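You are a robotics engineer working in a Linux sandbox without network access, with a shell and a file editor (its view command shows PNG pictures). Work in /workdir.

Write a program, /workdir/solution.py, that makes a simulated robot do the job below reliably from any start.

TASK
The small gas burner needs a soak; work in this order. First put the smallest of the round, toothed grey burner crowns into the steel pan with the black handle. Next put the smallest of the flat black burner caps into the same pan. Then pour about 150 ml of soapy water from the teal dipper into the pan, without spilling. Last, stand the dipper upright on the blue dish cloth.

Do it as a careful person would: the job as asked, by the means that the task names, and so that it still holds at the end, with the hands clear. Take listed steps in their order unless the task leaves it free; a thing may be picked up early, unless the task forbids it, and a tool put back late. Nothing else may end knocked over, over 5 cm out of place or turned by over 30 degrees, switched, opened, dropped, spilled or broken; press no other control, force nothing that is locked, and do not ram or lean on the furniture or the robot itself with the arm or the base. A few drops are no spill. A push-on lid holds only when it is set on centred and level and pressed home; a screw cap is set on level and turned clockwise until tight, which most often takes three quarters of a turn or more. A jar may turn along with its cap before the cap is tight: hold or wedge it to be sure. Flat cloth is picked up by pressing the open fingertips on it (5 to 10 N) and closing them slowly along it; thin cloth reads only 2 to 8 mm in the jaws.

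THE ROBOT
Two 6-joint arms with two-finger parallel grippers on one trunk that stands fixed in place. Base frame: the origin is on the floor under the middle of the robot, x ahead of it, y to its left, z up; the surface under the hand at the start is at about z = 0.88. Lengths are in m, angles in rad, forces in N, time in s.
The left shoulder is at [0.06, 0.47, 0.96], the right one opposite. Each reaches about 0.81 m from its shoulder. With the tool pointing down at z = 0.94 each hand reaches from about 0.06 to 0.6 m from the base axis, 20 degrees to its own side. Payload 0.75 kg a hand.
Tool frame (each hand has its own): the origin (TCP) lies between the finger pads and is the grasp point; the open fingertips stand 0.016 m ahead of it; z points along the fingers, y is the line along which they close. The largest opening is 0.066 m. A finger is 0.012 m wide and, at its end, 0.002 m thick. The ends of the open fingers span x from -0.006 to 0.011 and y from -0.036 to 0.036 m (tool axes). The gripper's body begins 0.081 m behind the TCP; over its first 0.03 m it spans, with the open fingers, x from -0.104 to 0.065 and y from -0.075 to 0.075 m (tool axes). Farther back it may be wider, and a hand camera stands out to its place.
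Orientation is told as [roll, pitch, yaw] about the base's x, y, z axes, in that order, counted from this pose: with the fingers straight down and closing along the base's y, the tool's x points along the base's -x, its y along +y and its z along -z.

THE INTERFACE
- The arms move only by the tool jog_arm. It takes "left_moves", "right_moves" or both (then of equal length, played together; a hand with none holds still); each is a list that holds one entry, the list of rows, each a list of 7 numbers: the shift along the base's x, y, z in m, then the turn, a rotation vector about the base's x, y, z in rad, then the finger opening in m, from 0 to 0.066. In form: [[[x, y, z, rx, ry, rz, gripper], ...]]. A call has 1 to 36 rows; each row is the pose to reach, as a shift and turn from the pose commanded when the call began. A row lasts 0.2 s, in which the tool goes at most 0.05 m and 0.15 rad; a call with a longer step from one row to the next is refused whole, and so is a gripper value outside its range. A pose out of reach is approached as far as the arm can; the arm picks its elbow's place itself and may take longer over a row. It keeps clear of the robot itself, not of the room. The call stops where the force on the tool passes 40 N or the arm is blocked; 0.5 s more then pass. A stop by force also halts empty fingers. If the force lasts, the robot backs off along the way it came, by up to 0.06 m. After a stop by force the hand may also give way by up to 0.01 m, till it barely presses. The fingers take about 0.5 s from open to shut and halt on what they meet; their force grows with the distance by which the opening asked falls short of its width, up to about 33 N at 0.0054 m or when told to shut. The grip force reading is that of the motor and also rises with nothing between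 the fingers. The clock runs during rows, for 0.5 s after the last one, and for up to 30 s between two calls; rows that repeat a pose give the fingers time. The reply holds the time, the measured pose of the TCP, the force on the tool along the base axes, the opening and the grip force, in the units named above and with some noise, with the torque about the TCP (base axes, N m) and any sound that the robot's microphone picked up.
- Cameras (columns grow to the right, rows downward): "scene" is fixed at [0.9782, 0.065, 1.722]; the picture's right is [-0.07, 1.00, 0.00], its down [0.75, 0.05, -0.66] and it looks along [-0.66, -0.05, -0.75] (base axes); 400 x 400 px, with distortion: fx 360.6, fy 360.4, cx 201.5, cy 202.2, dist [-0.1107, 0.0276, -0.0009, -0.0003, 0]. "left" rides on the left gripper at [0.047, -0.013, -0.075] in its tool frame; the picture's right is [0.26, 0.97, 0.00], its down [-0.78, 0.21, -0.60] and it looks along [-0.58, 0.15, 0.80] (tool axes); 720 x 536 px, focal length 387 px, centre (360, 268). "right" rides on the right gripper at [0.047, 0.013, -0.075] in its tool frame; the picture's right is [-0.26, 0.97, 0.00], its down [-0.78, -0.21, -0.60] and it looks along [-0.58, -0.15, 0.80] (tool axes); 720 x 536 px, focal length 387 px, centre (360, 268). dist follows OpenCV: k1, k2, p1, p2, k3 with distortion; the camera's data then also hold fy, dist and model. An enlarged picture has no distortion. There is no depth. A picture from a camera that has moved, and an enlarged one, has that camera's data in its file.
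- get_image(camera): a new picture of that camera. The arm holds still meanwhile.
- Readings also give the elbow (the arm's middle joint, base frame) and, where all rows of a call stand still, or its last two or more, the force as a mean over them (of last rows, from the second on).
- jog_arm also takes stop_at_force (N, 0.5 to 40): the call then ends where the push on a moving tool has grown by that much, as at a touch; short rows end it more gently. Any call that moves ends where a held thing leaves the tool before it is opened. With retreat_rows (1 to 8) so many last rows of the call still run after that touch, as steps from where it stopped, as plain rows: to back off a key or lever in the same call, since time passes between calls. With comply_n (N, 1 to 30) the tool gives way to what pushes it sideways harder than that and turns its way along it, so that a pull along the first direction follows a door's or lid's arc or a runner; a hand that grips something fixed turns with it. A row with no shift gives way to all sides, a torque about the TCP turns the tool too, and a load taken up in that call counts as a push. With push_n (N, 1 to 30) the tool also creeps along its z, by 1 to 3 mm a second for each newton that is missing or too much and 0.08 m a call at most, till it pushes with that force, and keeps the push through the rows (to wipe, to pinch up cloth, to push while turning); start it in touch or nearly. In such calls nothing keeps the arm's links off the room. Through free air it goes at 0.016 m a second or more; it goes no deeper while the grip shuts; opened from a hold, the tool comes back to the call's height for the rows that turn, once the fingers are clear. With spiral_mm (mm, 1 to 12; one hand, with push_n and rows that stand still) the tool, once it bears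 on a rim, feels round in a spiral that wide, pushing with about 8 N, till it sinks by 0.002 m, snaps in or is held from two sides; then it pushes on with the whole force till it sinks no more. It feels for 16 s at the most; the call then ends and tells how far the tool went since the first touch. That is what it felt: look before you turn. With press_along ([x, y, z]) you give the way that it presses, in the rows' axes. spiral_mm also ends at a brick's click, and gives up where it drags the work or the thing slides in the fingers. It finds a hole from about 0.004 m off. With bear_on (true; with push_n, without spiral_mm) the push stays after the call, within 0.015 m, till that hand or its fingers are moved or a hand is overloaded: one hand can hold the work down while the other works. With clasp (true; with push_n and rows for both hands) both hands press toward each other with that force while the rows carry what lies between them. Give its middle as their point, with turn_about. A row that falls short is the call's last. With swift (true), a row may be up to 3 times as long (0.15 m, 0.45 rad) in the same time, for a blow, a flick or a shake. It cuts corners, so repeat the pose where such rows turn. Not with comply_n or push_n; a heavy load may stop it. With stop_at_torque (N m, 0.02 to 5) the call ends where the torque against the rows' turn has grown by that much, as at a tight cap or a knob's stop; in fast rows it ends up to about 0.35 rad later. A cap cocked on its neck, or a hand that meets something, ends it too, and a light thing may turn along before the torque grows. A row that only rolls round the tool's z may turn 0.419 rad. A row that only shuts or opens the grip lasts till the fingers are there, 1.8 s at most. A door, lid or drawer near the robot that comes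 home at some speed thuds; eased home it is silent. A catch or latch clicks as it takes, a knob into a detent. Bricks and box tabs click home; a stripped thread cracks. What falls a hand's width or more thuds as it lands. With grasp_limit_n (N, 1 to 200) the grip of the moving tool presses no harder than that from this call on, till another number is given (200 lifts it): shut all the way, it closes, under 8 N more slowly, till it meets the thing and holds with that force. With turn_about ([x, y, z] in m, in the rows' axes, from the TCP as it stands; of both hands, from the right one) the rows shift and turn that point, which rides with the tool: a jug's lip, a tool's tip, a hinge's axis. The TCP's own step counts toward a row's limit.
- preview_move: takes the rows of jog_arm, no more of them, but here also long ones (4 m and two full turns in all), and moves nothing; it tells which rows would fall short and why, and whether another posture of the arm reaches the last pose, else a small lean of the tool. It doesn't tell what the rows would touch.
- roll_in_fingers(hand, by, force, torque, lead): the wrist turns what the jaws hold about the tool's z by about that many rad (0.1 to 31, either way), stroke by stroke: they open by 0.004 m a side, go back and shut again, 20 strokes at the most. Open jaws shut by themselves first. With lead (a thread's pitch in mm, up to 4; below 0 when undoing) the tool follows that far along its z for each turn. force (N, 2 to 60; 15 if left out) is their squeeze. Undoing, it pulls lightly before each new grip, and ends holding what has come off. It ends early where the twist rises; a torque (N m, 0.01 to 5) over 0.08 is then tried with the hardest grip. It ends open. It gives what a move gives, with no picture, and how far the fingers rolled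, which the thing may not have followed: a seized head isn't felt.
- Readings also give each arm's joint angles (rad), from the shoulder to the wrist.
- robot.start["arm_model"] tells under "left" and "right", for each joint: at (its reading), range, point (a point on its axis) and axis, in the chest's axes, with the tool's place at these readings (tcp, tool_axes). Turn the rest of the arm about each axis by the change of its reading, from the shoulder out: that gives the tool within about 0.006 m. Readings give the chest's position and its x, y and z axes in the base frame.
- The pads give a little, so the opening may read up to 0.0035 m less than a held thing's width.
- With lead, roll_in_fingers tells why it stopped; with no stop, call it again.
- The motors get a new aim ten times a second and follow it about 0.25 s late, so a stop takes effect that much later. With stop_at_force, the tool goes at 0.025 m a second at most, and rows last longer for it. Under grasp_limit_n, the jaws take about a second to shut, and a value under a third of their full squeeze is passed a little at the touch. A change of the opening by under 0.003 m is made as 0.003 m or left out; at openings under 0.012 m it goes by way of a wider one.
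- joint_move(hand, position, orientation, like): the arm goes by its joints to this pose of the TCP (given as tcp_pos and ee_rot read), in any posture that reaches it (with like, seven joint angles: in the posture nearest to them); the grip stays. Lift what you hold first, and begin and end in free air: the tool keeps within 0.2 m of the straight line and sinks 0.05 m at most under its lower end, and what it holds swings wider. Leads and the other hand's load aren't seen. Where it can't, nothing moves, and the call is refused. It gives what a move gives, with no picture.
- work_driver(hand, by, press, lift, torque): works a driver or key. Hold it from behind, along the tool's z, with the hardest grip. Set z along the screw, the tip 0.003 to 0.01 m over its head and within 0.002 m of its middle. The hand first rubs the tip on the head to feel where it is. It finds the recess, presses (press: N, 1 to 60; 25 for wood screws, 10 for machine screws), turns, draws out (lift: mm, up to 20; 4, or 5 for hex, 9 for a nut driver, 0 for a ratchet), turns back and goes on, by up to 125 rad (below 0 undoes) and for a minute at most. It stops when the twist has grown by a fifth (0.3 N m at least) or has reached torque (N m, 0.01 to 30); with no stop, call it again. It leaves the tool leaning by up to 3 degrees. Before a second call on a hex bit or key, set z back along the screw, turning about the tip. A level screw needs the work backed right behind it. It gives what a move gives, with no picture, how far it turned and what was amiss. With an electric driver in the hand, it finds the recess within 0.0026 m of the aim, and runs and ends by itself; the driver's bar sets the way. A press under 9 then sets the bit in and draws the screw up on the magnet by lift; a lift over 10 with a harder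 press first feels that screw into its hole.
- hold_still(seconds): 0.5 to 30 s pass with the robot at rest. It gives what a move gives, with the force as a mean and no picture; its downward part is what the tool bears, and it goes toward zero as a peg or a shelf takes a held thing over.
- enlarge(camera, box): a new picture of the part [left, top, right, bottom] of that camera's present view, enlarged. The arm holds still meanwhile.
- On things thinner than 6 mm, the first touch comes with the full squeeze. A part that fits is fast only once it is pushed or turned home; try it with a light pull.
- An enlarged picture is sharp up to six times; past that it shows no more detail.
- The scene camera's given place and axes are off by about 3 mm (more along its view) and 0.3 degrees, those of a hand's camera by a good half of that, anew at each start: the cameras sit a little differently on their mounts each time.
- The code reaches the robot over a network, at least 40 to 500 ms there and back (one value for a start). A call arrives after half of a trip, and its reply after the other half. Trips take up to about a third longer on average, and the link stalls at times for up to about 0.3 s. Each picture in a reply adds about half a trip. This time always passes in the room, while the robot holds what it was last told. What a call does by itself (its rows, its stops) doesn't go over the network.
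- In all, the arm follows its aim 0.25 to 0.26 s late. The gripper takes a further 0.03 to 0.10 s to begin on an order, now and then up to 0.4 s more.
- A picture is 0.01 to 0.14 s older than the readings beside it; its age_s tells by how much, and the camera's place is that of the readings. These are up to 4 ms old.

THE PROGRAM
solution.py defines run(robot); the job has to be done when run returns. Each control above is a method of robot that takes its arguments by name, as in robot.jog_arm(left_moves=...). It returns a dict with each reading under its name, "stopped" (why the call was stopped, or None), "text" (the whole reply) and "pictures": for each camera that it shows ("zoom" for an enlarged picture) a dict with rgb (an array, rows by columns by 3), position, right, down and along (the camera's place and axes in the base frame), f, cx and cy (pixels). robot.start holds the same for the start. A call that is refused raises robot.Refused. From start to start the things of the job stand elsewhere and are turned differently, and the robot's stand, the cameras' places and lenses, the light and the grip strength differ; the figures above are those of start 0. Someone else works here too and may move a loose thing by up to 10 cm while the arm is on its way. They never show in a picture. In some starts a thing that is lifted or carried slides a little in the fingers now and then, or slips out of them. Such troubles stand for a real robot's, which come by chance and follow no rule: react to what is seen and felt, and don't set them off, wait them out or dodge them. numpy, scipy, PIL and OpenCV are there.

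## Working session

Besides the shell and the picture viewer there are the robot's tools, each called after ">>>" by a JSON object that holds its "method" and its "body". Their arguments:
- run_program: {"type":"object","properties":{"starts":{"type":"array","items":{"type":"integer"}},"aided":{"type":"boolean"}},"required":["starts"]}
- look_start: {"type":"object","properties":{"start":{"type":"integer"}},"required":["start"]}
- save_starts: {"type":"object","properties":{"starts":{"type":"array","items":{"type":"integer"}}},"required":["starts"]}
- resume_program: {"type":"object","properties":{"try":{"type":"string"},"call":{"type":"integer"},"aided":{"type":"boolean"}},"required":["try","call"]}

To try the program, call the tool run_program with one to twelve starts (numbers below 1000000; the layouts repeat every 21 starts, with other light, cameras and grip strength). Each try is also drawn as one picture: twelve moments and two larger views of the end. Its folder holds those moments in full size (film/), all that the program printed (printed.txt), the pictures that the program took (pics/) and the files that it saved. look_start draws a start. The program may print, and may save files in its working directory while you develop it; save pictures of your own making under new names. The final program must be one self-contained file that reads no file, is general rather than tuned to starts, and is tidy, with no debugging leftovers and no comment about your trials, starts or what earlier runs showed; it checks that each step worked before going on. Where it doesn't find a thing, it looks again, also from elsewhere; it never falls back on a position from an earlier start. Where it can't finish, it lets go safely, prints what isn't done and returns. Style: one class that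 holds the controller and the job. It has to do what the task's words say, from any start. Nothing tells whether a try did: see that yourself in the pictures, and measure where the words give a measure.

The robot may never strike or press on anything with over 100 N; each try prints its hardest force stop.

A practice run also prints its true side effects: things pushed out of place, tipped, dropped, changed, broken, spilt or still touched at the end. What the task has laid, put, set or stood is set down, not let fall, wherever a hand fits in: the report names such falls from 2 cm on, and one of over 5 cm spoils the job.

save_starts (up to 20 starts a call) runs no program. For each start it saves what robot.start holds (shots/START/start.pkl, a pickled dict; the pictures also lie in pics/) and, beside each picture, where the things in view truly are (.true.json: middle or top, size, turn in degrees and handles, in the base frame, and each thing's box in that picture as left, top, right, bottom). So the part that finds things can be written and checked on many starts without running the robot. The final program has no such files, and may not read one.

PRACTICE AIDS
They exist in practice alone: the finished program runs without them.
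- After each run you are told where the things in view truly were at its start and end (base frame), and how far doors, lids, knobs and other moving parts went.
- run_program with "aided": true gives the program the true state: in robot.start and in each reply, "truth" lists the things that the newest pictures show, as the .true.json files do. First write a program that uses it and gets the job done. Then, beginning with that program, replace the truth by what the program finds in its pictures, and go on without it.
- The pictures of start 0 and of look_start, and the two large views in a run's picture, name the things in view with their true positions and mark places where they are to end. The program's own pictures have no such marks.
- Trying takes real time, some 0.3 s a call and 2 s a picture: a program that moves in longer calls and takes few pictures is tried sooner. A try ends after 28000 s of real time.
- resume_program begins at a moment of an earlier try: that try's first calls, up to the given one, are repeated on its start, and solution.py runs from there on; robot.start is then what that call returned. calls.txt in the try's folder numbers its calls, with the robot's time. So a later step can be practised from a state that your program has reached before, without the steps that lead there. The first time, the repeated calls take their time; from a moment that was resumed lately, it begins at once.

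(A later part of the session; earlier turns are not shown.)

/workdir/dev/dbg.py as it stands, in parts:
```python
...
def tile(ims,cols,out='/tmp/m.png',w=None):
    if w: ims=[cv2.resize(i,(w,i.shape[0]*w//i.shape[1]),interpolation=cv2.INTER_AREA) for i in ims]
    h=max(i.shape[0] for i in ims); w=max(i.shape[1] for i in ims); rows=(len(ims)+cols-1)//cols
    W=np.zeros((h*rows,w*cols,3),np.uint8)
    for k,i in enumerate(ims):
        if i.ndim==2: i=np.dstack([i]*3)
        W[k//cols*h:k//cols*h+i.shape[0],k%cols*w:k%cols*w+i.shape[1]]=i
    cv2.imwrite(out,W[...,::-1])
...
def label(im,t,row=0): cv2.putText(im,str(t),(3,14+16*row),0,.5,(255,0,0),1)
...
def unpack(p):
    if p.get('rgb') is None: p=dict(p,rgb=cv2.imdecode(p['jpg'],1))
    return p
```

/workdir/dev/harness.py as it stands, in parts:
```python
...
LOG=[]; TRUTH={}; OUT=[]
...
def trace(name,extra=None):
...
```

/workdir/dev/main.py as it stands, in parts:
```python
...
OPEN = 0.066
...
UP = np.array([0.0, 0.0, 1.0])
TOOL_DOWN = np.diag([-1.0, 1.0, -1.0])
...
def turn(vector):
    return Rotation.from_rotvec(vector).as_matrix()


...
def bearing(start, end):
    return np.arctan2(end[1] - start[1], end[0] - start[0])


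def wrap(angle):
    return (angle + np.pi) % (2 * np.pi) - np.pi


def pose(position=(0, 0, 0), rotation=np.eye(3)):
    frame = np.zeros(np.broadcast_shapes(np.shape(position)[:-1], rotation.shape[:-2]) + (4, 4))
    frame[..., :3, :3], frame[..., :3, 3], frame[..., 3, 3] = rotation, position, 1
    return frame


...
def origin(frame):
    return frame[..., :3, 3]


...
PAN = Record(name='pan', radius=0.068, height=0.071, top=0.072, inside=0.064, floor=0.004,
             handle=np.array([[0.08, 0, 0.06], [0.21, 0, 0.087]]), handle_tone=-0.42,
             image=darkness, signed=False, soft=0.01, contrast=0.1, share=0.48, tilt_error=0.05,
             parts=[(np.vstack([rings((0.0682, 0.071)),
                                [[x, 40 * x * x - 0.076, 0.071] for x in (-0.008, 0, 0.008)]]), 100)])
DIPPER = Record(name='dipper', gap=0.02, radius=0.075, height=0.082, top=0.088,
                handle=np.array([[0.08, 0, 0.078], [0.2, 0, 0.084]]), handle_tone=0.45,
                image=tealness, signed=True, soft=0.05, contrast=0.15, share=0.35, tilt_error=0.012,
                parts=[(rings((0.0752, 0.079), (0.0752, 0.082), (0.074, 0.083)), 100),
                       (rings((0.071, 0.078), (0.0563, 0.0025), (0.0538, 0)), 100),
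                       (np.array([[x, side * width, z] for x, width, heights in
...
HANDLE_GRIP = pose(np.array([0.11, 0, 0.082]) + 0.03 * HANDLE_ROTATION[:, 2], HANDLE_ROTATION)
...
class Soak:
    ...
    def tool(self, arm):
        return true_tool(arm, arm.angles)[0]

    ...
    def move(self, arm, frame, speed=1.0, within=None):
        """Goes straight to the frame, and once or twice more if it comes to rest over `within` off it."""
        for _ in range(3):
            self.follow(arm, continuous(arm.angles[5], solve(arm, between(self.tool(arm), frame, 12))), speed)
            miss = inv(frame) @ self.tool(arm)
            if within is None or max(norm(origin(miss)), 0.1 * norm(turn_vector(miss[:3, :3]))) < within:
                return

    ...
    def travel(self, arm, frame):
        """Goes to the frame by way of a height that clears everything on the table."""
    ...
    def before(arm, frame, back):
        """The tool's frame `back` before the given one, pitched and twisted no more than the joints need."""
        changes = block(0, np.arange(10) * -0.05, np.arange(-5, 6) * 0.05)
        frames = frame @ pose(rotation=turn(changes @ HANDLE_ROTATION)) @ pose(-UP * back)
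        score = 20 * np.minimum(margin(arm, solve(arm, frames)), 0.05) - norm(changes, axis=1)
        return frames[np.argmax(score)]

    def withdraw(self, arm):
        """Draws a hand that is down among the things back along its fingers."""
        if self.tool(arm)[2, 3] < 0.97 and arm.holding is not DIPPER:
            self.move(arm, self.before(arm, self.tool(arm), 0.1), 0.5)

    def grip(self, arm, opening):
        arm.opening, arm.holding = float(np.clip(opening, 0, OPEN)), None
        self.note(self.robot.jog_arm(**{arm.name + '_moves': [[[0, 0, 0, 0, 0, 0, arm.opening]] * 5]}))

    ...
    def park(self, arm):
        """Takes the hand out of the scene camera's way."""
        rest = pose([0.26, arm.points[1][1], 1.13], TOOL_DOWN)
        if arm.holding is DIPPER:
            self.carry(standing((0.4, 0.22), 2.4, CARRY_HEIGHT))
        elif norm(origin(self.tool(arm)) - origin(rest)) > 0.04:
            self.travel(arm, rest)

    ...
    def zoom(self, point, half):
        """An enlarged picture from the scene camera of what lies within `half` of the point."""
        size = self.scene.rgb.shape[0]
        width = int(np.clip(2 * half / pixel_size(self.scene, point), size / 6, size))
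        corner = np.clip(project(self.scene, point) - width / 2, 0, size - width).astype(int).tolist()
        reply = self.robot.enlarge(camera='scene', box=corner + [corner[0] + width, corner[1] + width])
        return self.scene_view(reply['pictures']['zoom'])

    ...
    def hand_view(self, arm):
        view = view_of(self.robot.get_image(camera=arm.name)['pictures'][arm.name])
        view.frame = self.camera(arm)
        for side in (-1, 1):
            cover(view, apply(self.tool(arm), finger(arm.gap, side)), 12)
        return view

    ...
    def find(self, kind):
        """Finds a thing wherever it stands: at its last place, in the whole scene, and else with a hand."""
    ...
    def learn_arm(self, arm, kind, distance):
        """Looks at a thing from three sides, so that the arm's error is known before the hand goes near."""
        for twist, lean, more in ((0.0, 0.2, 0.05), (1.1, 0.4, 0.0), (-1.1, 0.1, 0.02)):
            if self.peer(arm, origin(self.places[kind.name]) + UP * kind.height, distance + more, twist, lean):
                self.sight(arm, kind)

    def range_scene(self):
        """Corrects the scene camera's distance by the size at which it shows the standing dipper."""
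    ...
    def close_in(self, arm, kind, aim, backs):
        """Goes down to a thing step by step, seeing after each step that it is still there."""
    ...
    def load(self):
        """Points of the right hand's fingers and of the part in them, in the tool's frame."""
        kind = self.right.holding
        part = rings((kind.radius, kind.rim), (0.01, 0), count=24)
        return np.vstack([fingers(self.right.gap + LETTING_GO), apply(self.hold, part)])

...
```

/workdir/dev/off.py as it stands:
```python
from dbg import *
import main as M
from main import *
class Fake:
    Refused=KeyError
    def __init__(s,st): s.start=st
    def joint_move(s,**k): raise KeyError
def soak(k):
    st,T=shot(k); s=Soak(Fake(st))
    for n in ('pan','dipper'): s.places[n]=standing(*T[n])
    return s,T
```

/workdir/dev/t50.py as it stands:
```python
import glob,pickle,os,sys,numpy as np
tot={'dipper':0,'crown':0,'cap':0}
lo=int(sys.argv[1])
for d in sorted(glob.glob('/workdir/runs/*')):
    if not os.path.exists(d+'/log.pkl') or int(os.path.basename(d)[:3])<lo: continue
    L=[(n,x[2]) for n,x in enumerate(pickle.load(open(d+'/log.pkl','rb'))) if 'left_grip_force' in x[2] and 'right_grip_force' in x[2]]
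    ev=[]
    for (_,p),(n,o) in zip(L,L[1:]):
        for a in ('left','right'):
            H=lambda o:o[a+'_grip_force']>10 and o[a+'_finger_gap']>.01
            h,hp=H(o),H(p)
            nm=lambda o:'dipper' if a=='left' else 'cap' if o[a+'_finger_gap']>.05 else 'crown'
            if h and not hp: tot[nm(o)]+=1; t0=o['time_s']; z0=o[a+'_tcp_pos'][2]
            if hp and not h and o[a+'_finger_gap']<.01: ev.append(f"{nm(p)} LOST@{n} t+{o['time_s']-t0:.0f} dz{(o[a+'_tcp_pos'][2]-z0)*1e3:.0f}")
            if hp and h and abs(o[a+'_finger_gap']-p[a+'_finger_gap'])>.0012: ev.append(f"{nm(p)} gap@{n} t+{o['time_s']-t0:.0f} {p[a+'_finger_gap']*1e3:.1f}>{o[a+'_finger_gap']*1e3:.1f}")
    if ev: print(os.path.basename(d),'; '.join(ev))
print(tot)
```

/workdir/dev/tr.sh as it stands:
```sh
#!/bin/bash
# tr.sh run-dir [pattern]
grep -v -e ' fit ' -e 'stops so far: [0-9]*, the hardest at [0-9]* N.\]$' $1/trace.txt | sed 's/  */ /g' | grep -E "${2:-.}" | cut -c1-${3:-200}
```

>>> {"method": "run_program", "body": {"starts": [112,113,114,115,116,117,118,119,120,121,122,123]}}

```text
start 112: the program ran to its end; ended at 362 s after 162 calls; force stops 0; side effects: none; picture: runs/030_start112/film.png
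truly, at the start (base frame, m): small burner crown middle [0.27, -0.095, 0.89], turned -129.0 degrees; milk pan middle [0.515, -0.014, 0.929], turned 0.0 degrees; small burner cap middle [0.417, -0.239, 0.882], turned -70.0 degrees; water dipper middle [0.361, 0.408, 0.925], turned 92.0 degrees; dish cloth middle [0.628, 0.163, 0.881], its own corners [[0.521, 0.259, 0.881], [0.529, 0.063, 0.881], [0.728, 0.07, 0.881], [0.72, 0.267, 0.881]], 100% lying open
truly, at the end (base frame, m): small burner crown middle [0.448, -0.004, 0.897], turned -18.0 degrees; milk pan middle [0.515, -0.014, 0.929], turned 0.0 degrees; small burner cap middle [0.474, -0.02, 0.897], turned 70.0 degrees; water dipper middle [0.575, 0.2, 0.926], turned 151.0 degrees; dish cloth middle [0.627, 0.163, 0.881], its own corners [[0.521, 0.259, 0.881], [0.529, 0.062, 0.881], [0.728, 0.07, 0.881], [0.719, 0.267, 0.881]], 100% lying open; wok burner ring middle [0.615, -0.478, 0.883], turned -90.0 degrees
truly, parts that move: top drawer slides from 0 (shut) to 475 (open) mm: 0 at the start, 0 to 0 on the way, 0 at the end
Done; about 160 ml were poured.

start 113: the program ran to its end; ended at 364 s after 158 calls; force stops 0; side effects: none; picture: runs/030_start113/film.png
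truly, at the start (base frame, m): small burner crown middle [0.444, -0.205, 0.89], turned -164.0 degrees; milk pan middle [0.515, -0.064, 0.929], turned 0.0 degrees; small burner cap middle [0.489, -0.292, 0.882], turned 93.0 degrees; water dipper middle [0.383, 0.244, 0.925], turned 110.0 degrees; dish cloth middle [0.628, 0.113, 0.881], its own corners [[0.521, 0.209, 0.881], [0.529, 0.013, 0.881], [0.728, 0.02, 0.881], [0.72, 0.217, 0.881]], 100% lying open
truly, at the end (base frame, m): small burner crown middle [0.437, -0.06, 0.897], turned 139.0 degrees; milk pan middle [0.515, -0.064, 0.929], turned 0.0 degrees; water dipper middle [0.574, 0.148, 0.926], turned 151.0 degrees; dish cloth middle [0.628, 0.113, 0.881], its own corners [[0.522, 0.208, 0.881], [0.53, 0.012, 0.881], [0.728, 0.02, 0.881], [0.72, 0.217, 0.881]], 100% lying open; wok burner ring middle [0.615, -0.528, 0.883], turned -90.0 degrees
truly, parts that move: top drawer slides from 0 (shut) to 475 (open) mm: 0 at the start, 0 to 0 on the way, 0 at the end
Done; about 137 ml were poured.

start 114: the program ran to its end; ended at 368 s after 171 calls; force stops 0; side effects: none; picture: runs/030_start114/film.png
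truly, at the start (base frame, m): small burner crown middle [0.306, -0.136, 0.89], turned 51.0 degrees; milk pan middle [0.515, -0.064, 0.929], turned 0.0 degrees; small burner cap middle [0.442, -0.204, 0.882], turned 135.0 degrees; water dipper middle [0.352, 0.172, 0.925], turned 173.0 degrees; dish cloth middle [0.628, 0.113, 0.881], its own corners [[0.521, 0.209, 0.881], [0.529, 0.013, 0.881], [0.728, 0.02, 0.881], [0.72, 0.217, 0.881]], 100% lying open
truly, at the end (base frame, m): small burner crown middle [0.445, -0.049, 0.897], turned 129.0 degrees; milk pan middle [0.515, -0.064, 0.929], turned 0.0 degrees; water dipper middle [0.573, 0.144, 0.926], turned 157.0 degrees; dish cloth middle [0.628, 0.113, 0.881], its own corners [[0.522, 0.209, 0.881], [0.529, 0.013, 0.881], [0.728, 0.02, 0.881], [0.72, 0.217, 0.881]], 100% lying open; wok burner ring middle [0.615, -0.528, 0.883], turned -90.0 degrees
truly, parts that move: top drawer slides from 0 (shut) to 475 (open) mm: 0 at the start, 0 to 0 on the way, 0 at the end
Done; about 139 ml were poured.

start 115: the program ran to its end; ended at 461 s after 207 calls; force stops 0; side effects: spilled 166 ml or g; something was spilt; picture: runs/030_start115/film.png
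truly, at the start (base frame, m): small burner crown middle [0.321, -0.123, 0.89], turned -122.0 degrees; milk pan middle [0.515, -0.063, 0.929], turned 0.0 degrees; small burner cap middle [0.334, -0.273, 0.882], turned -5.0 degrees; water dipper middle [0.333, 0.126, 0.925], turned 180.0 degrees; dish cloth middle [0.628, 0.113, 0.881], its own corners [[0.521, 0.21, 0.881], [0.529, 0.013, 0.881], [0.728, 0.02, 0.881], [0.72, 0.217, 0.881]], 100% lying open
truly, at the end (base frame, m): small burner crown middle [0.448, -0.059, 0.897], turned -61.0 degrees; milk pan middle [0.516, -0.064, 0.929], turned 1.0 degrees; water dipper middle [0.575, 0.151, 0.926], turned 151.0 degrees; dish cloth middle [0.628, 0.113, 0.881], its own corners [[0.521, 0.209, 0.881], [0.529, 0.013, 0.881], [0.728, 0.02, 0.881], [0.72, 0.217, 0.881]], 100% lying open; wok burner ring middle [0.615, -0.528, 0.883], turned -90.0 degrees
truly, parts that move: top drawer slides from 0 (shut) to 475 (open) mm: 0 at the start, 0 to 0 on the way, 0 at the end
Trying again: the cap slipped out of the hand.
Trying again: the dipper slipped out of the hand.
Done; about 150 ml were poured.

start 116: the program ran to its end; ended at 344 s after 165 calls; force stops 0; side effects: none; picture: runs/030_start116/film.png
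truly, at the start (base frame, m): small burner crown middle [0.36, -0.315, 0.89], turned -149.0 degrees; milk pan middle [0.515, -0.064, 0.929], turned 0.0 degrees; small burner cap middle [0.48, -0.354, 0.882], turned 19.0 degrees; water dipper middle [0.34, 0.224, 0.925], turned -123.0 degrees; dish cloth middle [0.628, 0.113, 0.881], its own corners [[0.521, 0.209, 0.881], [0.529, 0.013, 0.881], [0.728, 0.02, 0.881], [0.72, 0.217, 0.881]], 100% lying open
truly, at the end (base frame, m): small burner crown middle [0.443, -0.063, 0.897], turned 30.0 degrees; milk pan middle [0.515, -0.064, 0.929], turned 0.0 degrees; small burner cap middle [0.455, -0.028, 0.896], turned -113.0 degrees; water dipper middle [0.576, 0.152, 0.926], turned 149.0 degrees; dish cloth middle [0.628, 0.113, 0.881], its own corners [[0.522, 0.209, 0.881], [0.529, 0.013, 0.881], [0.728, 0.02, 0.881], [0.72, 0.217, 0.881]], 100% lying open; wok burner ring middle [0.615, -0.528, 0.883], turned -90.0 degrees
truly, parts that move: top drawer slides from 0 (shut) to 475 (open) mm: 0 at the start, 0 to 0 on the way, 0 at the end
Done; about 151 ml were poured.

start 117: the program ran to its end; ended at 309 s after 149 calls; force stops 0; side effects: none; picture: runs/030_start117/film.png
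truly, at the start (base frame, m): small burner crown middle [0.303, -0.32, 0.89], turned -33.0 degrees; milk pan middle [0.354, -0.121, 0.929], turned -151.0 degrees; small burner cap middle [0.492, -0.328, 0.882], turned 0.0 degrees; water dipper middle [0.383, 0.194, 0.925], turned 110.0 degrees; dish cloth middle [0.628, 0.063, 0.881], its own corners [[0.521, 0.159, 0.881], [0.529, -0.037, 0.881], [0.728, -0.03, 0.881], [0.72, 0.167, 0.881]], 100% lying open; washing up bowl middle [0.685, 0.455, 0.955], turned 0.0 degrees
truly, at the end (base frame, m): small burner crown middle [0.419, -0.08, 0.897], turned -172.0 degrees; milk pan middle [0.355, -0.121, 0.929], turned -150.0 degrees; small burner cap middle [0.455, -0.075, 0.896], turned 179.0 degrees; water dipper middle [0.576, 0.101, 0.926], turned 151.0 degrees; dish cloth middle [0.628, 0.063, 0.881], its own corners [[0.522, 0.16, 0.881], [0.529, -0.037, 0.881], [0.728, -0.031, 0.881], [0.72, 0.166, 0.881]], 100% lying open
Done; about 161 ml were poured.

start 118: the program ran to its end; ended at 356 s after 168 calls; force stops 0; side effects: none; picture: runs/030_start118/film.png
truly, at the start (base frame, m): small burner crown middle [0.356, -0.269, 0.89], turned -80.0 degrees; milk pan middle [0.515, -0.064, 0.929], turned 0.0 degrees; small burner cap middle [0.464, -0.287, 0.882], turned -53.0 degrees; water dipper middle [0.351, 0.2, 0.925], turned 22.0 degrees; dish cloth middle [0.628, 0.113, 0.881], its own corners [[0.521, 0.209, 0.881], [0.529, 0.013, 0.881], [0.728, 0.02, 0.881], [0.72, 0.217, 0.881]], 100% lying open; washing up bowl middle [0.685, 0.505, 0.955], turned 0.0 degrees
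truly, at the end (base frame, m): small burner crown middle [0.443, -0.062, 0.897], turned 121.0 degrees; milk pan middle [0.515, -0.064, 0.929], turned 0.0 degrees; water dipper middle [0.576, 0.15, 0.926], turned 151.0 degrees; dish cloth middle [0.628, 0.113, 0.881], its own corners [[0.521, 0.209, 0.881], [0.53, 0.012, 0.881], [0.728, 0.02, 0.881], [0.72, 0.217, 0.881]], 100% lying open; wok burner ring middle [0.615, -0.528, 0.883], turned -90.0 degrees
truly, parts that move: top drawer slides from 0 (shut) to 475 (open) mm: 0 at the start, 0 to 0 on the way, 0 at the end
Done; about 150 ml were poured.

start 119: the program ran to its end; ended at 338 s after 169 calls; force stops 0; side effects: none; picture: runs/030_start119/film.png
truly, at the start (base frame, m): small burner crown middle [0.266, -0.103, 0.89], turned 168.0 degrees; milk pan middle [0.515, -0.064, 0.929], turned 0.0 degrees; small burner cap middle [0.414, -0.257, 0.882], turned -132.0 degrees; water dipper middle [0.346, 0.332, 0.925], turned 77.0 degrees; dish cloth middle [0.628, 0.113, 0.881], its own corners [[0.521, 0.209, 0.881], [0.529, 0.013, 0.881], [0.728, 0.02, 0.881], [0.72, 0.217, 0.881]], 100% lying open
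truly, at the end (base frame, m): small burner crown middle [0.446, -0.059, 0.897], turned -82.0 degrees; milk pan middle [0.515, -0.064, 0.929], turned 0.0 degrees; small burner cap middle [0.47, -0.041, 0.897], turned 50.0 degrees; water dipper middle [0.574, 0.136, 0.926], turned 175.0 degrees; dish cloth middle [0.63, 0.118, 0.881], its own corners [[0.518, 0.204, 0.881], [0.542, 0.01, 0.881], [0.736, 0.034, 0.881], [0.711, 0.23, 0.881]], 100% lying open; wok burner ring middle [0.615, -0.528, 0.883], turned -90.0 degrees
truly, parts that move: top drawer slides from 0 (shut) to 475 (open) mm: 0 at the start, 0 to 0 on the way, 0 at the end
Trying again: the cap is not where it was.
Done; about 154 ml were poured.

start 120: the program ran to its end; ended at 544 s after 219 calls; force stops 0; side effects: spilled 21 ml or g; something was spilt; picture: runs/030_start120/film.png
truly, at the start (base frame, m): small burner crown middle [0.31, -0.102, 0.89], turned -139.0 degrees; milk pan middle [0.515, 0.037, 0.929], turned 0.0 degrees; small burner cap middle [0.396, -0.192, 0.882], turned 18.0 degrees; water dipper middle [0.361, 0.264, 0.925], turned 174.0 degrees; dish cloth middle [0.628, 0.213, 0.881], its own corners [[0.521, 0.31, 0.881], [0.529, 0.113, 0.881], [0.728, 0.12, 0.881], [0.72, 0.317, 0.881]], 100% lying open
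truly, at the end (base frame, m): small burner crown middle [0.46, 0.058, 0.897], turned -41.0 degrees; milk pan middle [0.508, 0.038, 0.929], turned 1.0 degrees; small burner cap middle [0.43, 0.036, 0.895], turned -151.0 degrees; water dipper middle [0.574, 0.249, 0.926], turned 151.0 degrees; dish cloth middle [0.628, 0.213, 0.881], its own corners [[0.521, 0.309, 0.881], [0.529, 0.113, 0.881], [0.728, 0.12, 0.881], [0.72, 0.317, 0.881]], 100% lying open; wok burner ring middle [0.615, -0.428, 0.883], turned -90.0 degrees
truly, parts that move: top drawer slides from 0 (shut) to 475 (open) mm: 0 at the start, 0 to 0 on the way, 0 at the end
Trying again: the cap slipped out of the hand.
Trying again: the dipper slipped out of the hand.
Trying again: the dipper slipped out of the hand.
Done; about 144 ml were poured.

start 121: the program ran to its end; ended at 325 s after 163 calls; force stops 0; side effects: none; picture: runs/030_start121/film.png
truly, at the start (base frame, m): small burner crown middle [0.453, -0.209, 0.89], turned -130.0 degrees; milk pan middle [0.362, 0.016, 0.929], turned 170.0 degrees; small burner cap middle [0.369, -0.238, 0.882], turned -103.0 degrees; water dipper middle [0.352, 0.355, 0.925], turned 74.0 degrees; dish cloth middle [0.628, 0.163, 0.881], its own corners [[0.521, 0.259, 0.881], [0.529, 0.063, 0.881], [0.728, 0.07, 0.881], [0.72, 0.267, 0.881]], 100% lying open
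truly, at the end (base frame, m): small burner crown middle [0.428, -0.003, 0.897], turned 88.0 degrees; milk pan middle [0.356, 0.011, 0.929], turned 170.0 degrees; small burner cap middle [0.423, 0.029, 0.897], turned 146.0 degrees; water dipper middle [0.576, 0.199, 0.926], turned 150.0 degrees; dish cloth middle [0.628, 0.163, 0.881], its own corners [[0.522, 0.259, 0.881], [0.529, 0.063, 0.881], [0.728, 0.07, 0.881], [0.72, 0.267, 0.881]], 100% lying open; wok burner ring middle [0.615, -0.478, 0.883], turned -90.0 degrees
truly, parts that move: top drawer slides from 0 (shut) to 475 (open) mm: 0 at the start, 0 to 0 on the way, 0 at the end
Trying again: the crown is not where it was.
Done; about 138 ml were poured.

start 122: the program ran to its end; ended at 320 s after 154 calls; force stops 0; side effects: none; picture: runs/030_start122/film.png
truly, at the start (base frame, m): small burner crown middle [0.388, -0.215, 0.89], turned -24.0 degrees; milk pan middle [0.515, -0.063, 0.929], turned 0.0 degrees; small burner cap middle [0.373, -0.299, 0.882], turned -135.0 degrees; water dipper middle [0.365, 0.203, 0.925], turned -68.0 degrees; dish cloth middle [0.628, 0.113, 0.881], its own corners [[0.521, 0.21, 0.881], [0.529, 0.013, 0.881], [0.728, 0.02, 0.881], [0.72, 0.217, 0.881]], 100% lying open; washing up bowl middle [0.685, 0.505, 0.955], turned 0.0 degrees
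truly, at the end (base frame, m): small burner crown middle [0.444, -0.062, 0.897], turned -66.0 degrees; milk pan middle [0.516, -0.064, 0.929], turned 2.0 degrees; small burner cap middle [0.457, -0.031, 0.896], turned 78.0 degrees; water dipper middle [0.579, 0.153, 0.926], turned 149.0 degrees; dish cloth middle [0.628, 0.113, 0.881], its own corners [[0.522, 0.21, 0.881], [0.529, 0.013, 0.881], [0.728, 0.02, 0.881], [0.72, 0.217, 0.881]], 100% lying open; wok burner ring middle [0.615, -0.528, 0.883], turned -90.0 degrees
truly, parts that move: top drawer slides from 0 (shut) to 475 (open) mm: 0 at the start, 0 to 0 on the way, 0 at the end
Done; about 153 ml were poured.

start 123: the program ran to its end; ended at 341 s after 163 calls; force stops 0; side effects: none; picture: runs/030_start123/film.png
truly, at the start (base frame, m): small burner crown middle [0.363, -0.237, 0.89], turned 178.0 degrees; milk pan middle [0.515, -0.014, 0.929], turned 0.0 degrees; small burner cap middle [0.439, -0.207, 0.882], turned 169.0 degrees; water dipper middle [0.335, 0.309, 0.925], turned 54.0 degrees; dish cloth middle [0.628, 0.163, 0.881], its own corners [[0.521, 0.259, 0.881], [0.529, 0.063, 0.881], [0.728, 0.07, 0.881], [0.72, 0.267, 0.881]], 100% lying open
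truly, at the end (base frame, m): small burner crown middle [0.447, -0.009, 0.897], turned 0.0 degrees; milk pan middle [0.515, -0.014, 0.929], turned 0.0 degrees; water dipper middle [0.575, 0.198, 0.926], turned 151.0 degrees; dish cloth middle [0.629, 0.162, 0.881], its own corners [[0.522, 0.258, 0.881], [0.531, 0.061, 0.881], [0.729, 0.07, 0.881], [0.72, 0.267, 0.881]], 100% lying open; wok burner ring middle [0.615, -0.478, 0.883], turned -90.0 degrees
truly, parts that move: top drawer slides from 0 (shut) to 475 (open) mm: 0 at the start, 0 to 0 on the way, 0 at the end
Done; about 145 ml were poured.
```

```bash
cd /workdir/dev; python t50.py 30; for k in 115 120; do echo == $k; ./tr.sh ../runs/030_start$k 'grip\(left, 0\)|watch|bring|!!|gauge|tip\(|take_dipper|plan_pour|>>' 150 | sed -n '/grip(left/,$p' | head -24; done
```

```text
030_start115 cap LOST@70 t+12 dz36; dipper gap@143 t+7 18.8>26.4; dipper LOST@146 t+13 dz130
030_start120 cap LOST@66 t+2 dz18; dipper LOST@137 t+9 dz105; dipper LOST@157 t+9 dz122
{'dipper': 15, 'crown': 12, 'cap': 14}
== 115
 [139-139 t327 c0.0] grip(left, 0) -> None gap 0.0191 F [-0.8, -3.6, 7.9] z 0.9366
 [140-140 t327 c0.0] watch_dipper() -> view D <[0.3927 0.1222 0.8799] y-180 l0.6> gap 0.0191
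 [142-142 t331 c0.0] watch_dipper() -> view D <[0.3883 0.1243 0.8995] y179 l3.3> gap 0.0188
 [117-142 t331 c1.5] take_dipper() -> None 
 [143-142 t331 c0.0] plan_pour() -> 0.5236 
 [144-144 t334 c0.2] watch_dipper() -> view D <[0.3802 0.1461 0.9905] y-175 l4.4> gap 0.0264
 [143-145 t338 c0.2] bring([..], 0.6) -> None D <[0.3903 0.1264 1.0006] y179 l0.4> gap 0.0264
 >> 146 stopped in row 7 (left hand): the held thing left the tool; the commanded pose is now the measured one ['stopped in row 7 (left hand): the hel
 [146-146 t340] bring([..], 0.6) !! the dipper slipped out of the hand
 [143-146 t340] carry(<[ 0.3649 -0.0999 1. ] y120 l0.0>) !! the dipper slipped out of the hand
 [143-146 t340] hover(0.5236) !! the dipper slipped out of the hand
[117-146 t340] pour() !! the dipper slipped out of the hand
 [162-162 t370 c0.0] grip(left, 0) -> None gap 0.0186 F [-0.4, -0.3, 5.3] z 0.9357
 [163-163 t370 c0.1] watch_dipper() -> view D <[0.2545 0.1076 0.8812] y93 l0.4> gap 0.0186
 [165-165 t374 c0.1] watch_dipper() -> view D <[0.2554 0.1092 0.9081] y93 l1.3> gap 0.0186
 [148-165 t374 c1.4] take_dipper() -> None 
 [166-165 t374 c0.0] plan_pour() -> 0.5236 
 [166-166 t378 c0.0] bring([..], 0.6) -> None D <[0.2617 0.1082 1.0007] y94 l0.1> gap 0.0186
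 [167-167 t381 c0.0] bring([..], 0.6) -> None D <[ 0.3117 -0.0122 1.0011] y107 l0.8> gap 0.0186
 [168-168 t384 c0.0] bring([..], 0.6) -> None D <[ 0.3648 -0.0987 0.9993] y120 l0.1> gap 0.0186
 [169-169 t384 c0.1] watch_dipper() -> view D <[ 0.3657 -0.1004 0.9985] y120 l0.4> gap 0.0186
 [173-173 t389 c0.1] watch_dipper() -> view D <[ 0.3657 -0.1013 0.999 ] y120 l0.3> gap 0.0186
 [172-173 t389 c0.1] gauge(0.5236) -> 402 poured 0 held_back -450
 [174-174 t394 c0.0] bring([..], 0.5) -> None D <[ 0.3687 -0.097 0.9909] y121 l27.5> gap 0.0186
== 120
 [133-133 t341 c0.0] grip(left, 0) -> None gap 0.0191 F [-0.3, 0.5, -3.9] z 0.9382
 [134-134 t341 c0.1] watch_dipper() -> view D <[0.4296 0.2528 0.8796] y174 l0.6> gap 0.0191
 [136-136 t346 c0.1] watch_dipper() -> view D <[0.4232 0.2539 0.9001] y177 l4.4> gap 0.0191
 [112-136 t346 c1.8] take_dipper() -> None 
 [137-136 t346 c0.0] plan_pour() -> 0.3491 
 >> 137 stopped in row 9 (left hand): the held thing left the tool; the commanded pose is now the measured one ['stopped in row 9 (left hand): the hel
 [137-137 t350] bring([..], 0.6) !! the dipper slipped out of the hand
 [137-137 t350] carry(<[0.3634 0.0147 1. ] y110 l0.0>) !! the dipper slipped out of the hand
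 [137-137 t350] hover(0.3491) !! the dipper slipped out of the hand
[112-137 t350] pour() !! the dipper slipped out of the hand
 [153-153 t384 c0.0] grip(left, 0) -> None gap 0.0191 F [10.3, -17.1, 0.0] z 0.9360
 [154-154 t384 c0.1] watch_dipper() -> view D <[0.389 0.2502 0.8794] y-108 l0.7> gap 0.0191
 [156-156 t388 c0.0] watch_dipper() -> view D <[0.3888 0.2457 0.902 ] y-108 l3.8> gap 0.0191
 [139-156 t388 c1.6] take_dipper() -> None 
 [157-156 t388 c0.0] plan_pour() -> 0.3491 
 >> 157 stopped in row 11 (left hand): the held thing left the tool; the commanded pose is now the measured one ['stopped in row 11 (left hand): the h
 [157-157 t392] bring([..], 0.6) !! the dipper slipped out of the hand
 [157-157 t392] carry(<[0.3635 0.015 1. ] y110 l0.0>) !! the dipper slipped out of the hand
 [157-157 t392] hover(0.3491) !! the dipper slipped out of the hand
[139-157 t392] pour() !! the dipper slipped out of the hand
 [172-172 t427 c0.0] grip(left, 0) -> None gap 0.0191 F [5.2, -12.5, -0.9] z 0.9360
 [173-173 t427 c0.1] watch_dipper() -> view D <[0.3551 0.2044 0.8798] y-103 l0.7> gap 0.0191
 [175-175 t432 c0.1] watch_dipper() -> view D <[0.3564 0.2005 0.9021] y-104 l3.8> gap 0.0191
 [159-175 t432 c1.7] take_dipper() -> None 
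```

```bash
cd /workdir/dev; cat slide.py | head -40; ls ../runs/030_start115/ ../runs/030_start115/film; cat ../runs/030_start115/calls.txt | sed -n '135,160p' | cut -c1-160
```

```text
from off import *
import sys,glob
for d in sorted(sum([glob.glob(f'/workdir/runs/{p}*') for p in sys.argv[1:]],[])):
    L=pickle.load(open(d+'/log.pkl','rb'))
    for part,arm,lo,hi in (('small burner crown','right',.04,.048),('small burner cap','right',.0521,.0532),('water dipper','left',.012,.025)):
        rows=[];t0=None
        for n,(name,k,o) in enumerate(L):
            T={t['name']:t for t in o.get('truth',[])}
            if name=='jog_arm' and part in T and lo<o[arm+'_finger_gap']<hi and o[arm+'_grip_force']>10:
                R=Rotation.from_euler('xyz',o[arm+'_ee_rot']).as_matrix()@TOOL_DOWN
                c=np.array(T[part]['handles'][0] if arm=='left' else T[part]['centre'])
                rows.append((c-o[arm+'_tcp_pos'])@R*1000)
        if rows: print(d[-11:],part[-5:],' '.join(f'{r[2]:.0f}' for r in rows), '| x',' '.join(f'{r[0]:.0f}' for r in rows[::(3 if arm=="left" else 1)]))
../runs/030_start115/:
calls.txt
film
film.png
fits.pkl
jogs.pkl
log.pkl
pics
printed.txt
solution.py
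trace.txt

../runs/030_start115/film:
00_0s.png
01_15s.png
02_33s.png
03_65s.png
04_97s.png
05_127s.png
06_162s.png
07_205s.png
08_259s.png
09_340s.png
10_414s.png
11_461s.png
135 321.7 s jog_arm
136 321.8 s enlarge
137 324.7 s jog_arm
138 324.9 s enlarge
139 327.0 s jog_arm
140 327.2 s enlarge
141 330.8 s jog_arm
142 330.9 s enlarge
143 334.4 s jog_arm
144 334.6 s enlarge
145 337.6 s jog_arm
146 339.8 s jog_arm
147 346.1 s jog_arm
148 348.6 s jog_arm
149 348.7 s enlarge
150 349.0 s get_image
151 349.4 s enlarge
152 356.4 s jog_arm
153 358.1 s jog_arm
154 358.2 s get_image
155 360.7 s jog_arm
156 360.9 s get_image
157 363.6 s jog_arm
158 365.1 s jog_arm
159 365.2 s enlarge
160 368.0 s jog_arm
```

```bash
cd /workdir/dev; python - <<'E'
from off import *
from PIL import Image
ims=[]
for r,ns in (('030_start115',[140,142,144]),('030_start120',[134,136])):
    L=pickle.load(open(f'/workdir/runs/{r}/log.pkl','rb'))
    for n in ns:
        p=unpack(list(L[n][2]['pictures'].values())[0]); im=p['rgb'].copy(); label(im,f'{r[-3:]} {n}'); ims.append(im)
ims.append(np.array(Image.open('/workdir/runs/030_start115/film/09_340s.png').convert('RGB')))
tile(ims,3,w=520)
for r,ns in (('030_start115',[139,141,143,145,146]),('030_start120',[133,135,137,153,155,157,172,174,176,177]),('029_start101',[108,110,112]),('030_start112',[]),):
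    L=pickle.load(open(f'/workdir/runs/{r}/log.pkl','rb'))
    for n in ns:
        o=L[n][2]
        if 'left_grip_force' in o: print(r,n,o['left_grip_force'],o['left_finger_gap'],o['left_force'],o['left_torque'])
import glob
for d in sorted(glob.glob('/workdir/runs/029*')+glob.glob('/workdir/runs/030*')):
    L=pickle.load(open(d+'/log.pkl','rb')); g=[(o['left_grip_force'],o['left_finger_gap']) for n,k,o in L if o.get('left_grip_force',0)>10 and o['left_finger_gap']>.01]
    import re
    w=re.findall(r'gauge\(.*?\) -> ([\d.]+)',open(d+'/trace.txt').read())
    print(d[-3:],np.median(g,0),w[:1],end=' | ')
E
```

```text
030_start115 139 23.8 0.0191 [-0.8, -3.6, 7.9] [0.28, 0.11, 0.23]
030_start115 141 24.0 0.0188 [0.4, -1.7, -15.8] [-0.19, 0.33, -0.2]
030_start115 143 24.0 0.0264 [1.3, -2.5, -14.9] [-0.19, 0.21, -0.11]
030_start115 145 23.5 0.0264 [6.1, -16.9, -3.0] [0.24, 0.61, 0.26]
030_start115 146 19.1 0.0 [2.7, -5.4, 1.3] [-0.23, 0.03, -0.16]
030_start120 133 26.9 0.0191 [-0.3, 0.5, -3.9] [-0.22, -0.18, -0.15]
030_start120 135 27.1 0.0191 [2.8, -1.7, -17.2] [-0.28, 0.25, -0.21]
030_start120 137 20.6 0.0 [1.5, -2.5, 5.1] [0.29, 0.28, 0.2]
030_start120 153 26.5 0.0191 [10.3, -17.1, 0.0] [0.48, 0.13, 0.11]
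030_start120 155 27.0 0.0191 [-0.2, -0.5, -15.7] [-0.95, 0.05, -0.1]
030_start120 157 21.0 0.0 [5.0, -8.1, 7.4] [0.32, 0.21, 0.14]
030_start120 172 27.0 0.0191 [5.2, -12.5, -0.9] [0.35, -0.06, 0.09]
030_start120 174 27.4 0.0191 [1.5, -3.6, -13.0] [-0.95, 0.03, -0.1]
030_start120 176 27.2 0.0194 [8.2, -20.2, -2.1] [-0.87, 0.3, -0.22]
030_start120 177 26.6 0.0194 [5.9, -18.3, -0.5] [0.07, 0.73, 0.19]
029_start101 108 32.6 0.018 [16.3, -17.6, -0.1] [0.22, 0.51, 0.15]
029_start101 110 32.6 0.018 [2.9, -3.6, -13.7] [-0.96, -0.44, -0.05]
029_start101 112 25.7 0.0 [-3.4, 4.7, -4.3] [-0.24, -0.21, -0.11]
100 [31.      0.0182] ['559.3'] | 101 [32.95    0.0185] ['538.8'] | 102 [33.1     0.0189] ['565.6'] | 103 [33.      0.0184] ['562.8'] | 104 [32.95    0.0187] ['558.2'] | 105 [31.1     0.0182] ['559.6'] | 106 [32.95    0.0185] ['586.1'] | 107 [32.9     0.0185] ['568.4'] | 108 [21.      0.0188] ['565.1'] | 109 [33.      0.0186] ['576.4'] | 110 [21.      0.0232] ['565.7'] | 111 [22.      0.0209] ['559'] | 112 [33.      0.0181] ['563.5'] | 113 [33.1     0.0185] ['561.3'] | 114 [33.     0.018] ['567.3'] | 115 [24.      0.0186] ['402'] | 116 [33.      0.0183] ['570.4'] | 117 [32.9     0.0176] ['559.7'] | 118 [33.      0.0184] ['564.6'] | 119 [21.      0.0182] ['561.2'] | 120 [27.      0.0194] ['523.5'] | 121 [25.1     0.0181] ['562.2'] | 122 [25.      0.0181] ['563.2'] | 123 [24.      0.0189] ['560.6'] | 
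```

View /tmp/m.png

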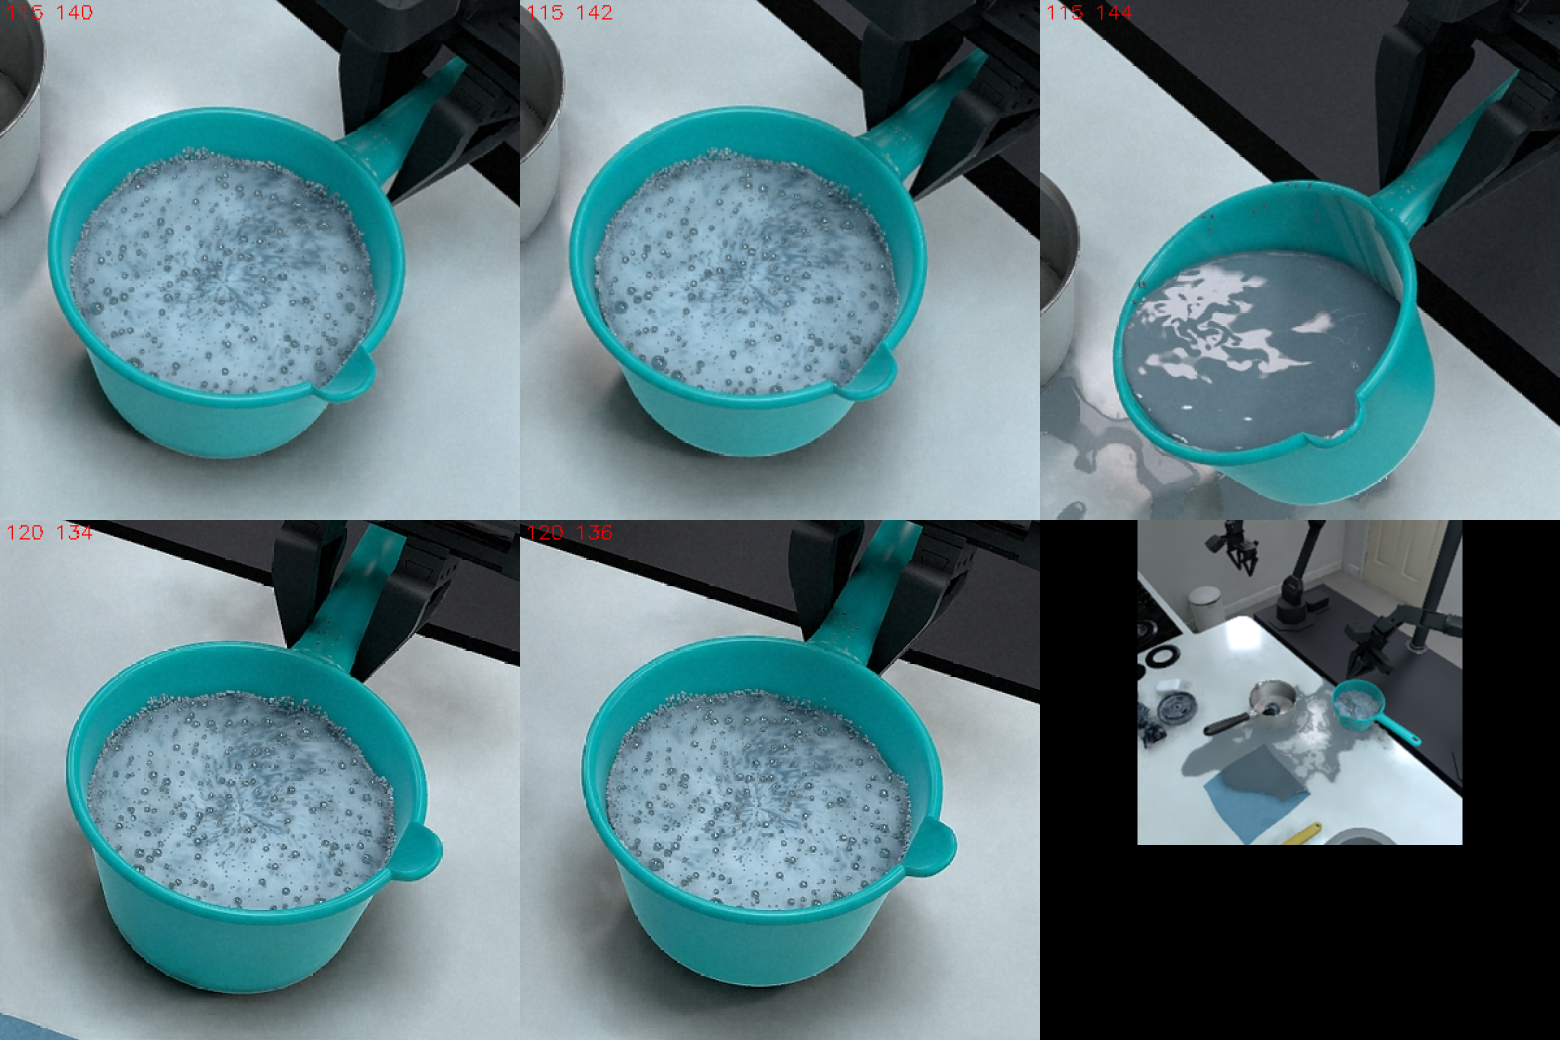

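```bash
cd /workdir/dev; cat > exp6.py <<'E'
def experiment(s):
    arm=s.left
    s.find(DIPPER); s.range_scene(); s.find(DIPPER); s.find(PAN)
    s.park(s.right); s.learn_arm(arm,DIPPER,.17)
    s.close_in(arm,DIPPER,lambda place,back:s.before(arm,place@HANDLE_GRIP,back),(0.13,0.085))
    place=s.places['dipper']
    R=turn(UP*np.pi)@turn([0,-0.05,0])@TOOL_DOWN
    for d in (-.03,-.008,0,.01,.02,.03,.038,.046,.052,.058,.062):
        try: s.move(arm,place@pose(np.array([.112,0,.082])+d*R[:,2],R),.4,.0015)
        except RuntimeError as e: print(d,e); break
        if d<-.02: continue
        s.grip(arm,0); t=inv(place)@s.tool(arm)
        print(d,'tcp',(origin(t)*1e3).round(1),'gap',arm.gap,LOG[-1][2]['left_grip_force'],LOG[-1][2]['left_force'])
        if d in (.03,.058): s.zoom(origin(s.tool(arm))+UP*.04,.09); s.hand_view(arm)
        s.grip(arm,.05)
    s.grip(arm,OPEN); s.withdraw(arm); s.grip(arm,0)
    c=origin(s.scene.frame); p=np.array([.45,.2,1.05]); a=bearing(p,c)
    for y in (0,np.pi/2):
        s.travel(arm,pose(p,turn(UP*(wrap(2*(a+y))/2))@TOOL_DOWN)); s.zoom(p+UP*.05,.09)
E
cat main.py harness.py exp6.py > ../solution.py
```

```text
(no output)
```

>>> {"method": "run_program", "body": {"starts": [0], "aided": true}}

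```text
start 0: the program ran to its end; ended at 134 s after 69 calls; force stops 0; side effects: none; picture: runs/031_start0/film.png
truly, at the start (base frame, m): small burner crown middle [0.314, -0.317, 0.89], turned 63.0 degrees; milk pan middle [0.342, -0.009, 0.929], turned -171.0 degrees; small burner cap middle [0.344, -0.175, 0.882], turned -70.0 degrees; water dipper middle [0.38, 0.265, 0.925], turned 96.0 degrees; dish cloth middle [0.628, 0.113, 0.881], its own corners [[0.521, 0.21, 0.881], [0.529, 0.013, 0.881], [0.728, 0.02, 0.881], [0.72, 0.217, 0.881]], 100% lying open
truly, at the end (base frame, m): small burner crown middle [0.314, -0.317, 0.89], turned 63.0 degrees; milk pan middle [0.342, -0.009, 0.929], turned -171.0 degrees; small burner cap middle [0.344, -0.175, 0.882], turned -70.0 degrees; water dipper middle [0.381, 0.265, 0.925], turned 96.0 degrees; dish cloth middle [0.628, 0.113, 0.881], its own corners [[0.521, 0.21, 0.881], [0.529, 0.013, 0.881], [0.728, 0.02, 0.881], [0.72, 0.217, 0.881]], 100% lying open; dish brush middle [0.68, 0.275, 0.9], turned -4.0 degrees; washing up bowl middle [0.685, 0.505, 0.955], turned 0.0 degrees; wok burner ring middle [0.615, -0.528, 0.883], turned -90.0 degrees
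truly, parts that move: top drawer slides from 0 (shut) to 475 (open) mm: 0 at the start, 0 to 0 on the way, 0 at the end
-0.008 tcp [111.2   0.1  89.9] gap 0.025 32.5 [-2.2, 2.3, 5.2]
0 tcp [111.6   0.2  82.3] gap 0.0229 33.1 [-5.1, 1.9, 1.5]
0.01 tcp [111.   -0.9  73.6] gap 0.021 32.7 [-10.4, 5.3, 0.1]
0.02 tcp [110.7   0.5  62.8] gap 0.0189 31.3 [-3.6, 3.2, 4.3]
0.03 tcp [109.6  -0.   51.7] gap 0.0168 32.3 [-3.2, 0.6, 4.8]
0.038 tcp [109.9   0.1  43. ] gap 0.0151 33.2 [0.0, 0.5, 6.6]
0.046 tcp [109.3   0.   36.9] gap 0.013 33.0 [-2.2, 2.3, 5.3]
0.052 tcp [109.   -0.3  30.4] gap 0.0124 32.6 [-2.6, 2.6, 4.5]
0.058 tcp [109.7  -0.1  22.6] gap 0.0111 33.2 [-2.2, 2.5, 5.0]
0.062 tcp [109.7  -0.6  19.4] gap 0.0105 32.9 [-4.0, 3.6, 6.7]
```

```bash
cd /workdir/dev; python - <<'E'
from off import *
L=pickle.load(open(f'/workdir/runs/031_start0/log.pkl','rb'))
ns=[n for n,x in enumerate(L) if x[2]['pictures']][-6:]
ims=[]
for n in ns:
    p=unpack(list(L[n][2]['pictures'].values())[0]); im=p['rgb'].copy(); im=np.uint8(255*(im/255.)**.6); label(im,n); ims.append(im)
tile(ims,3,w=560)
E
```

```text
(no output)
```

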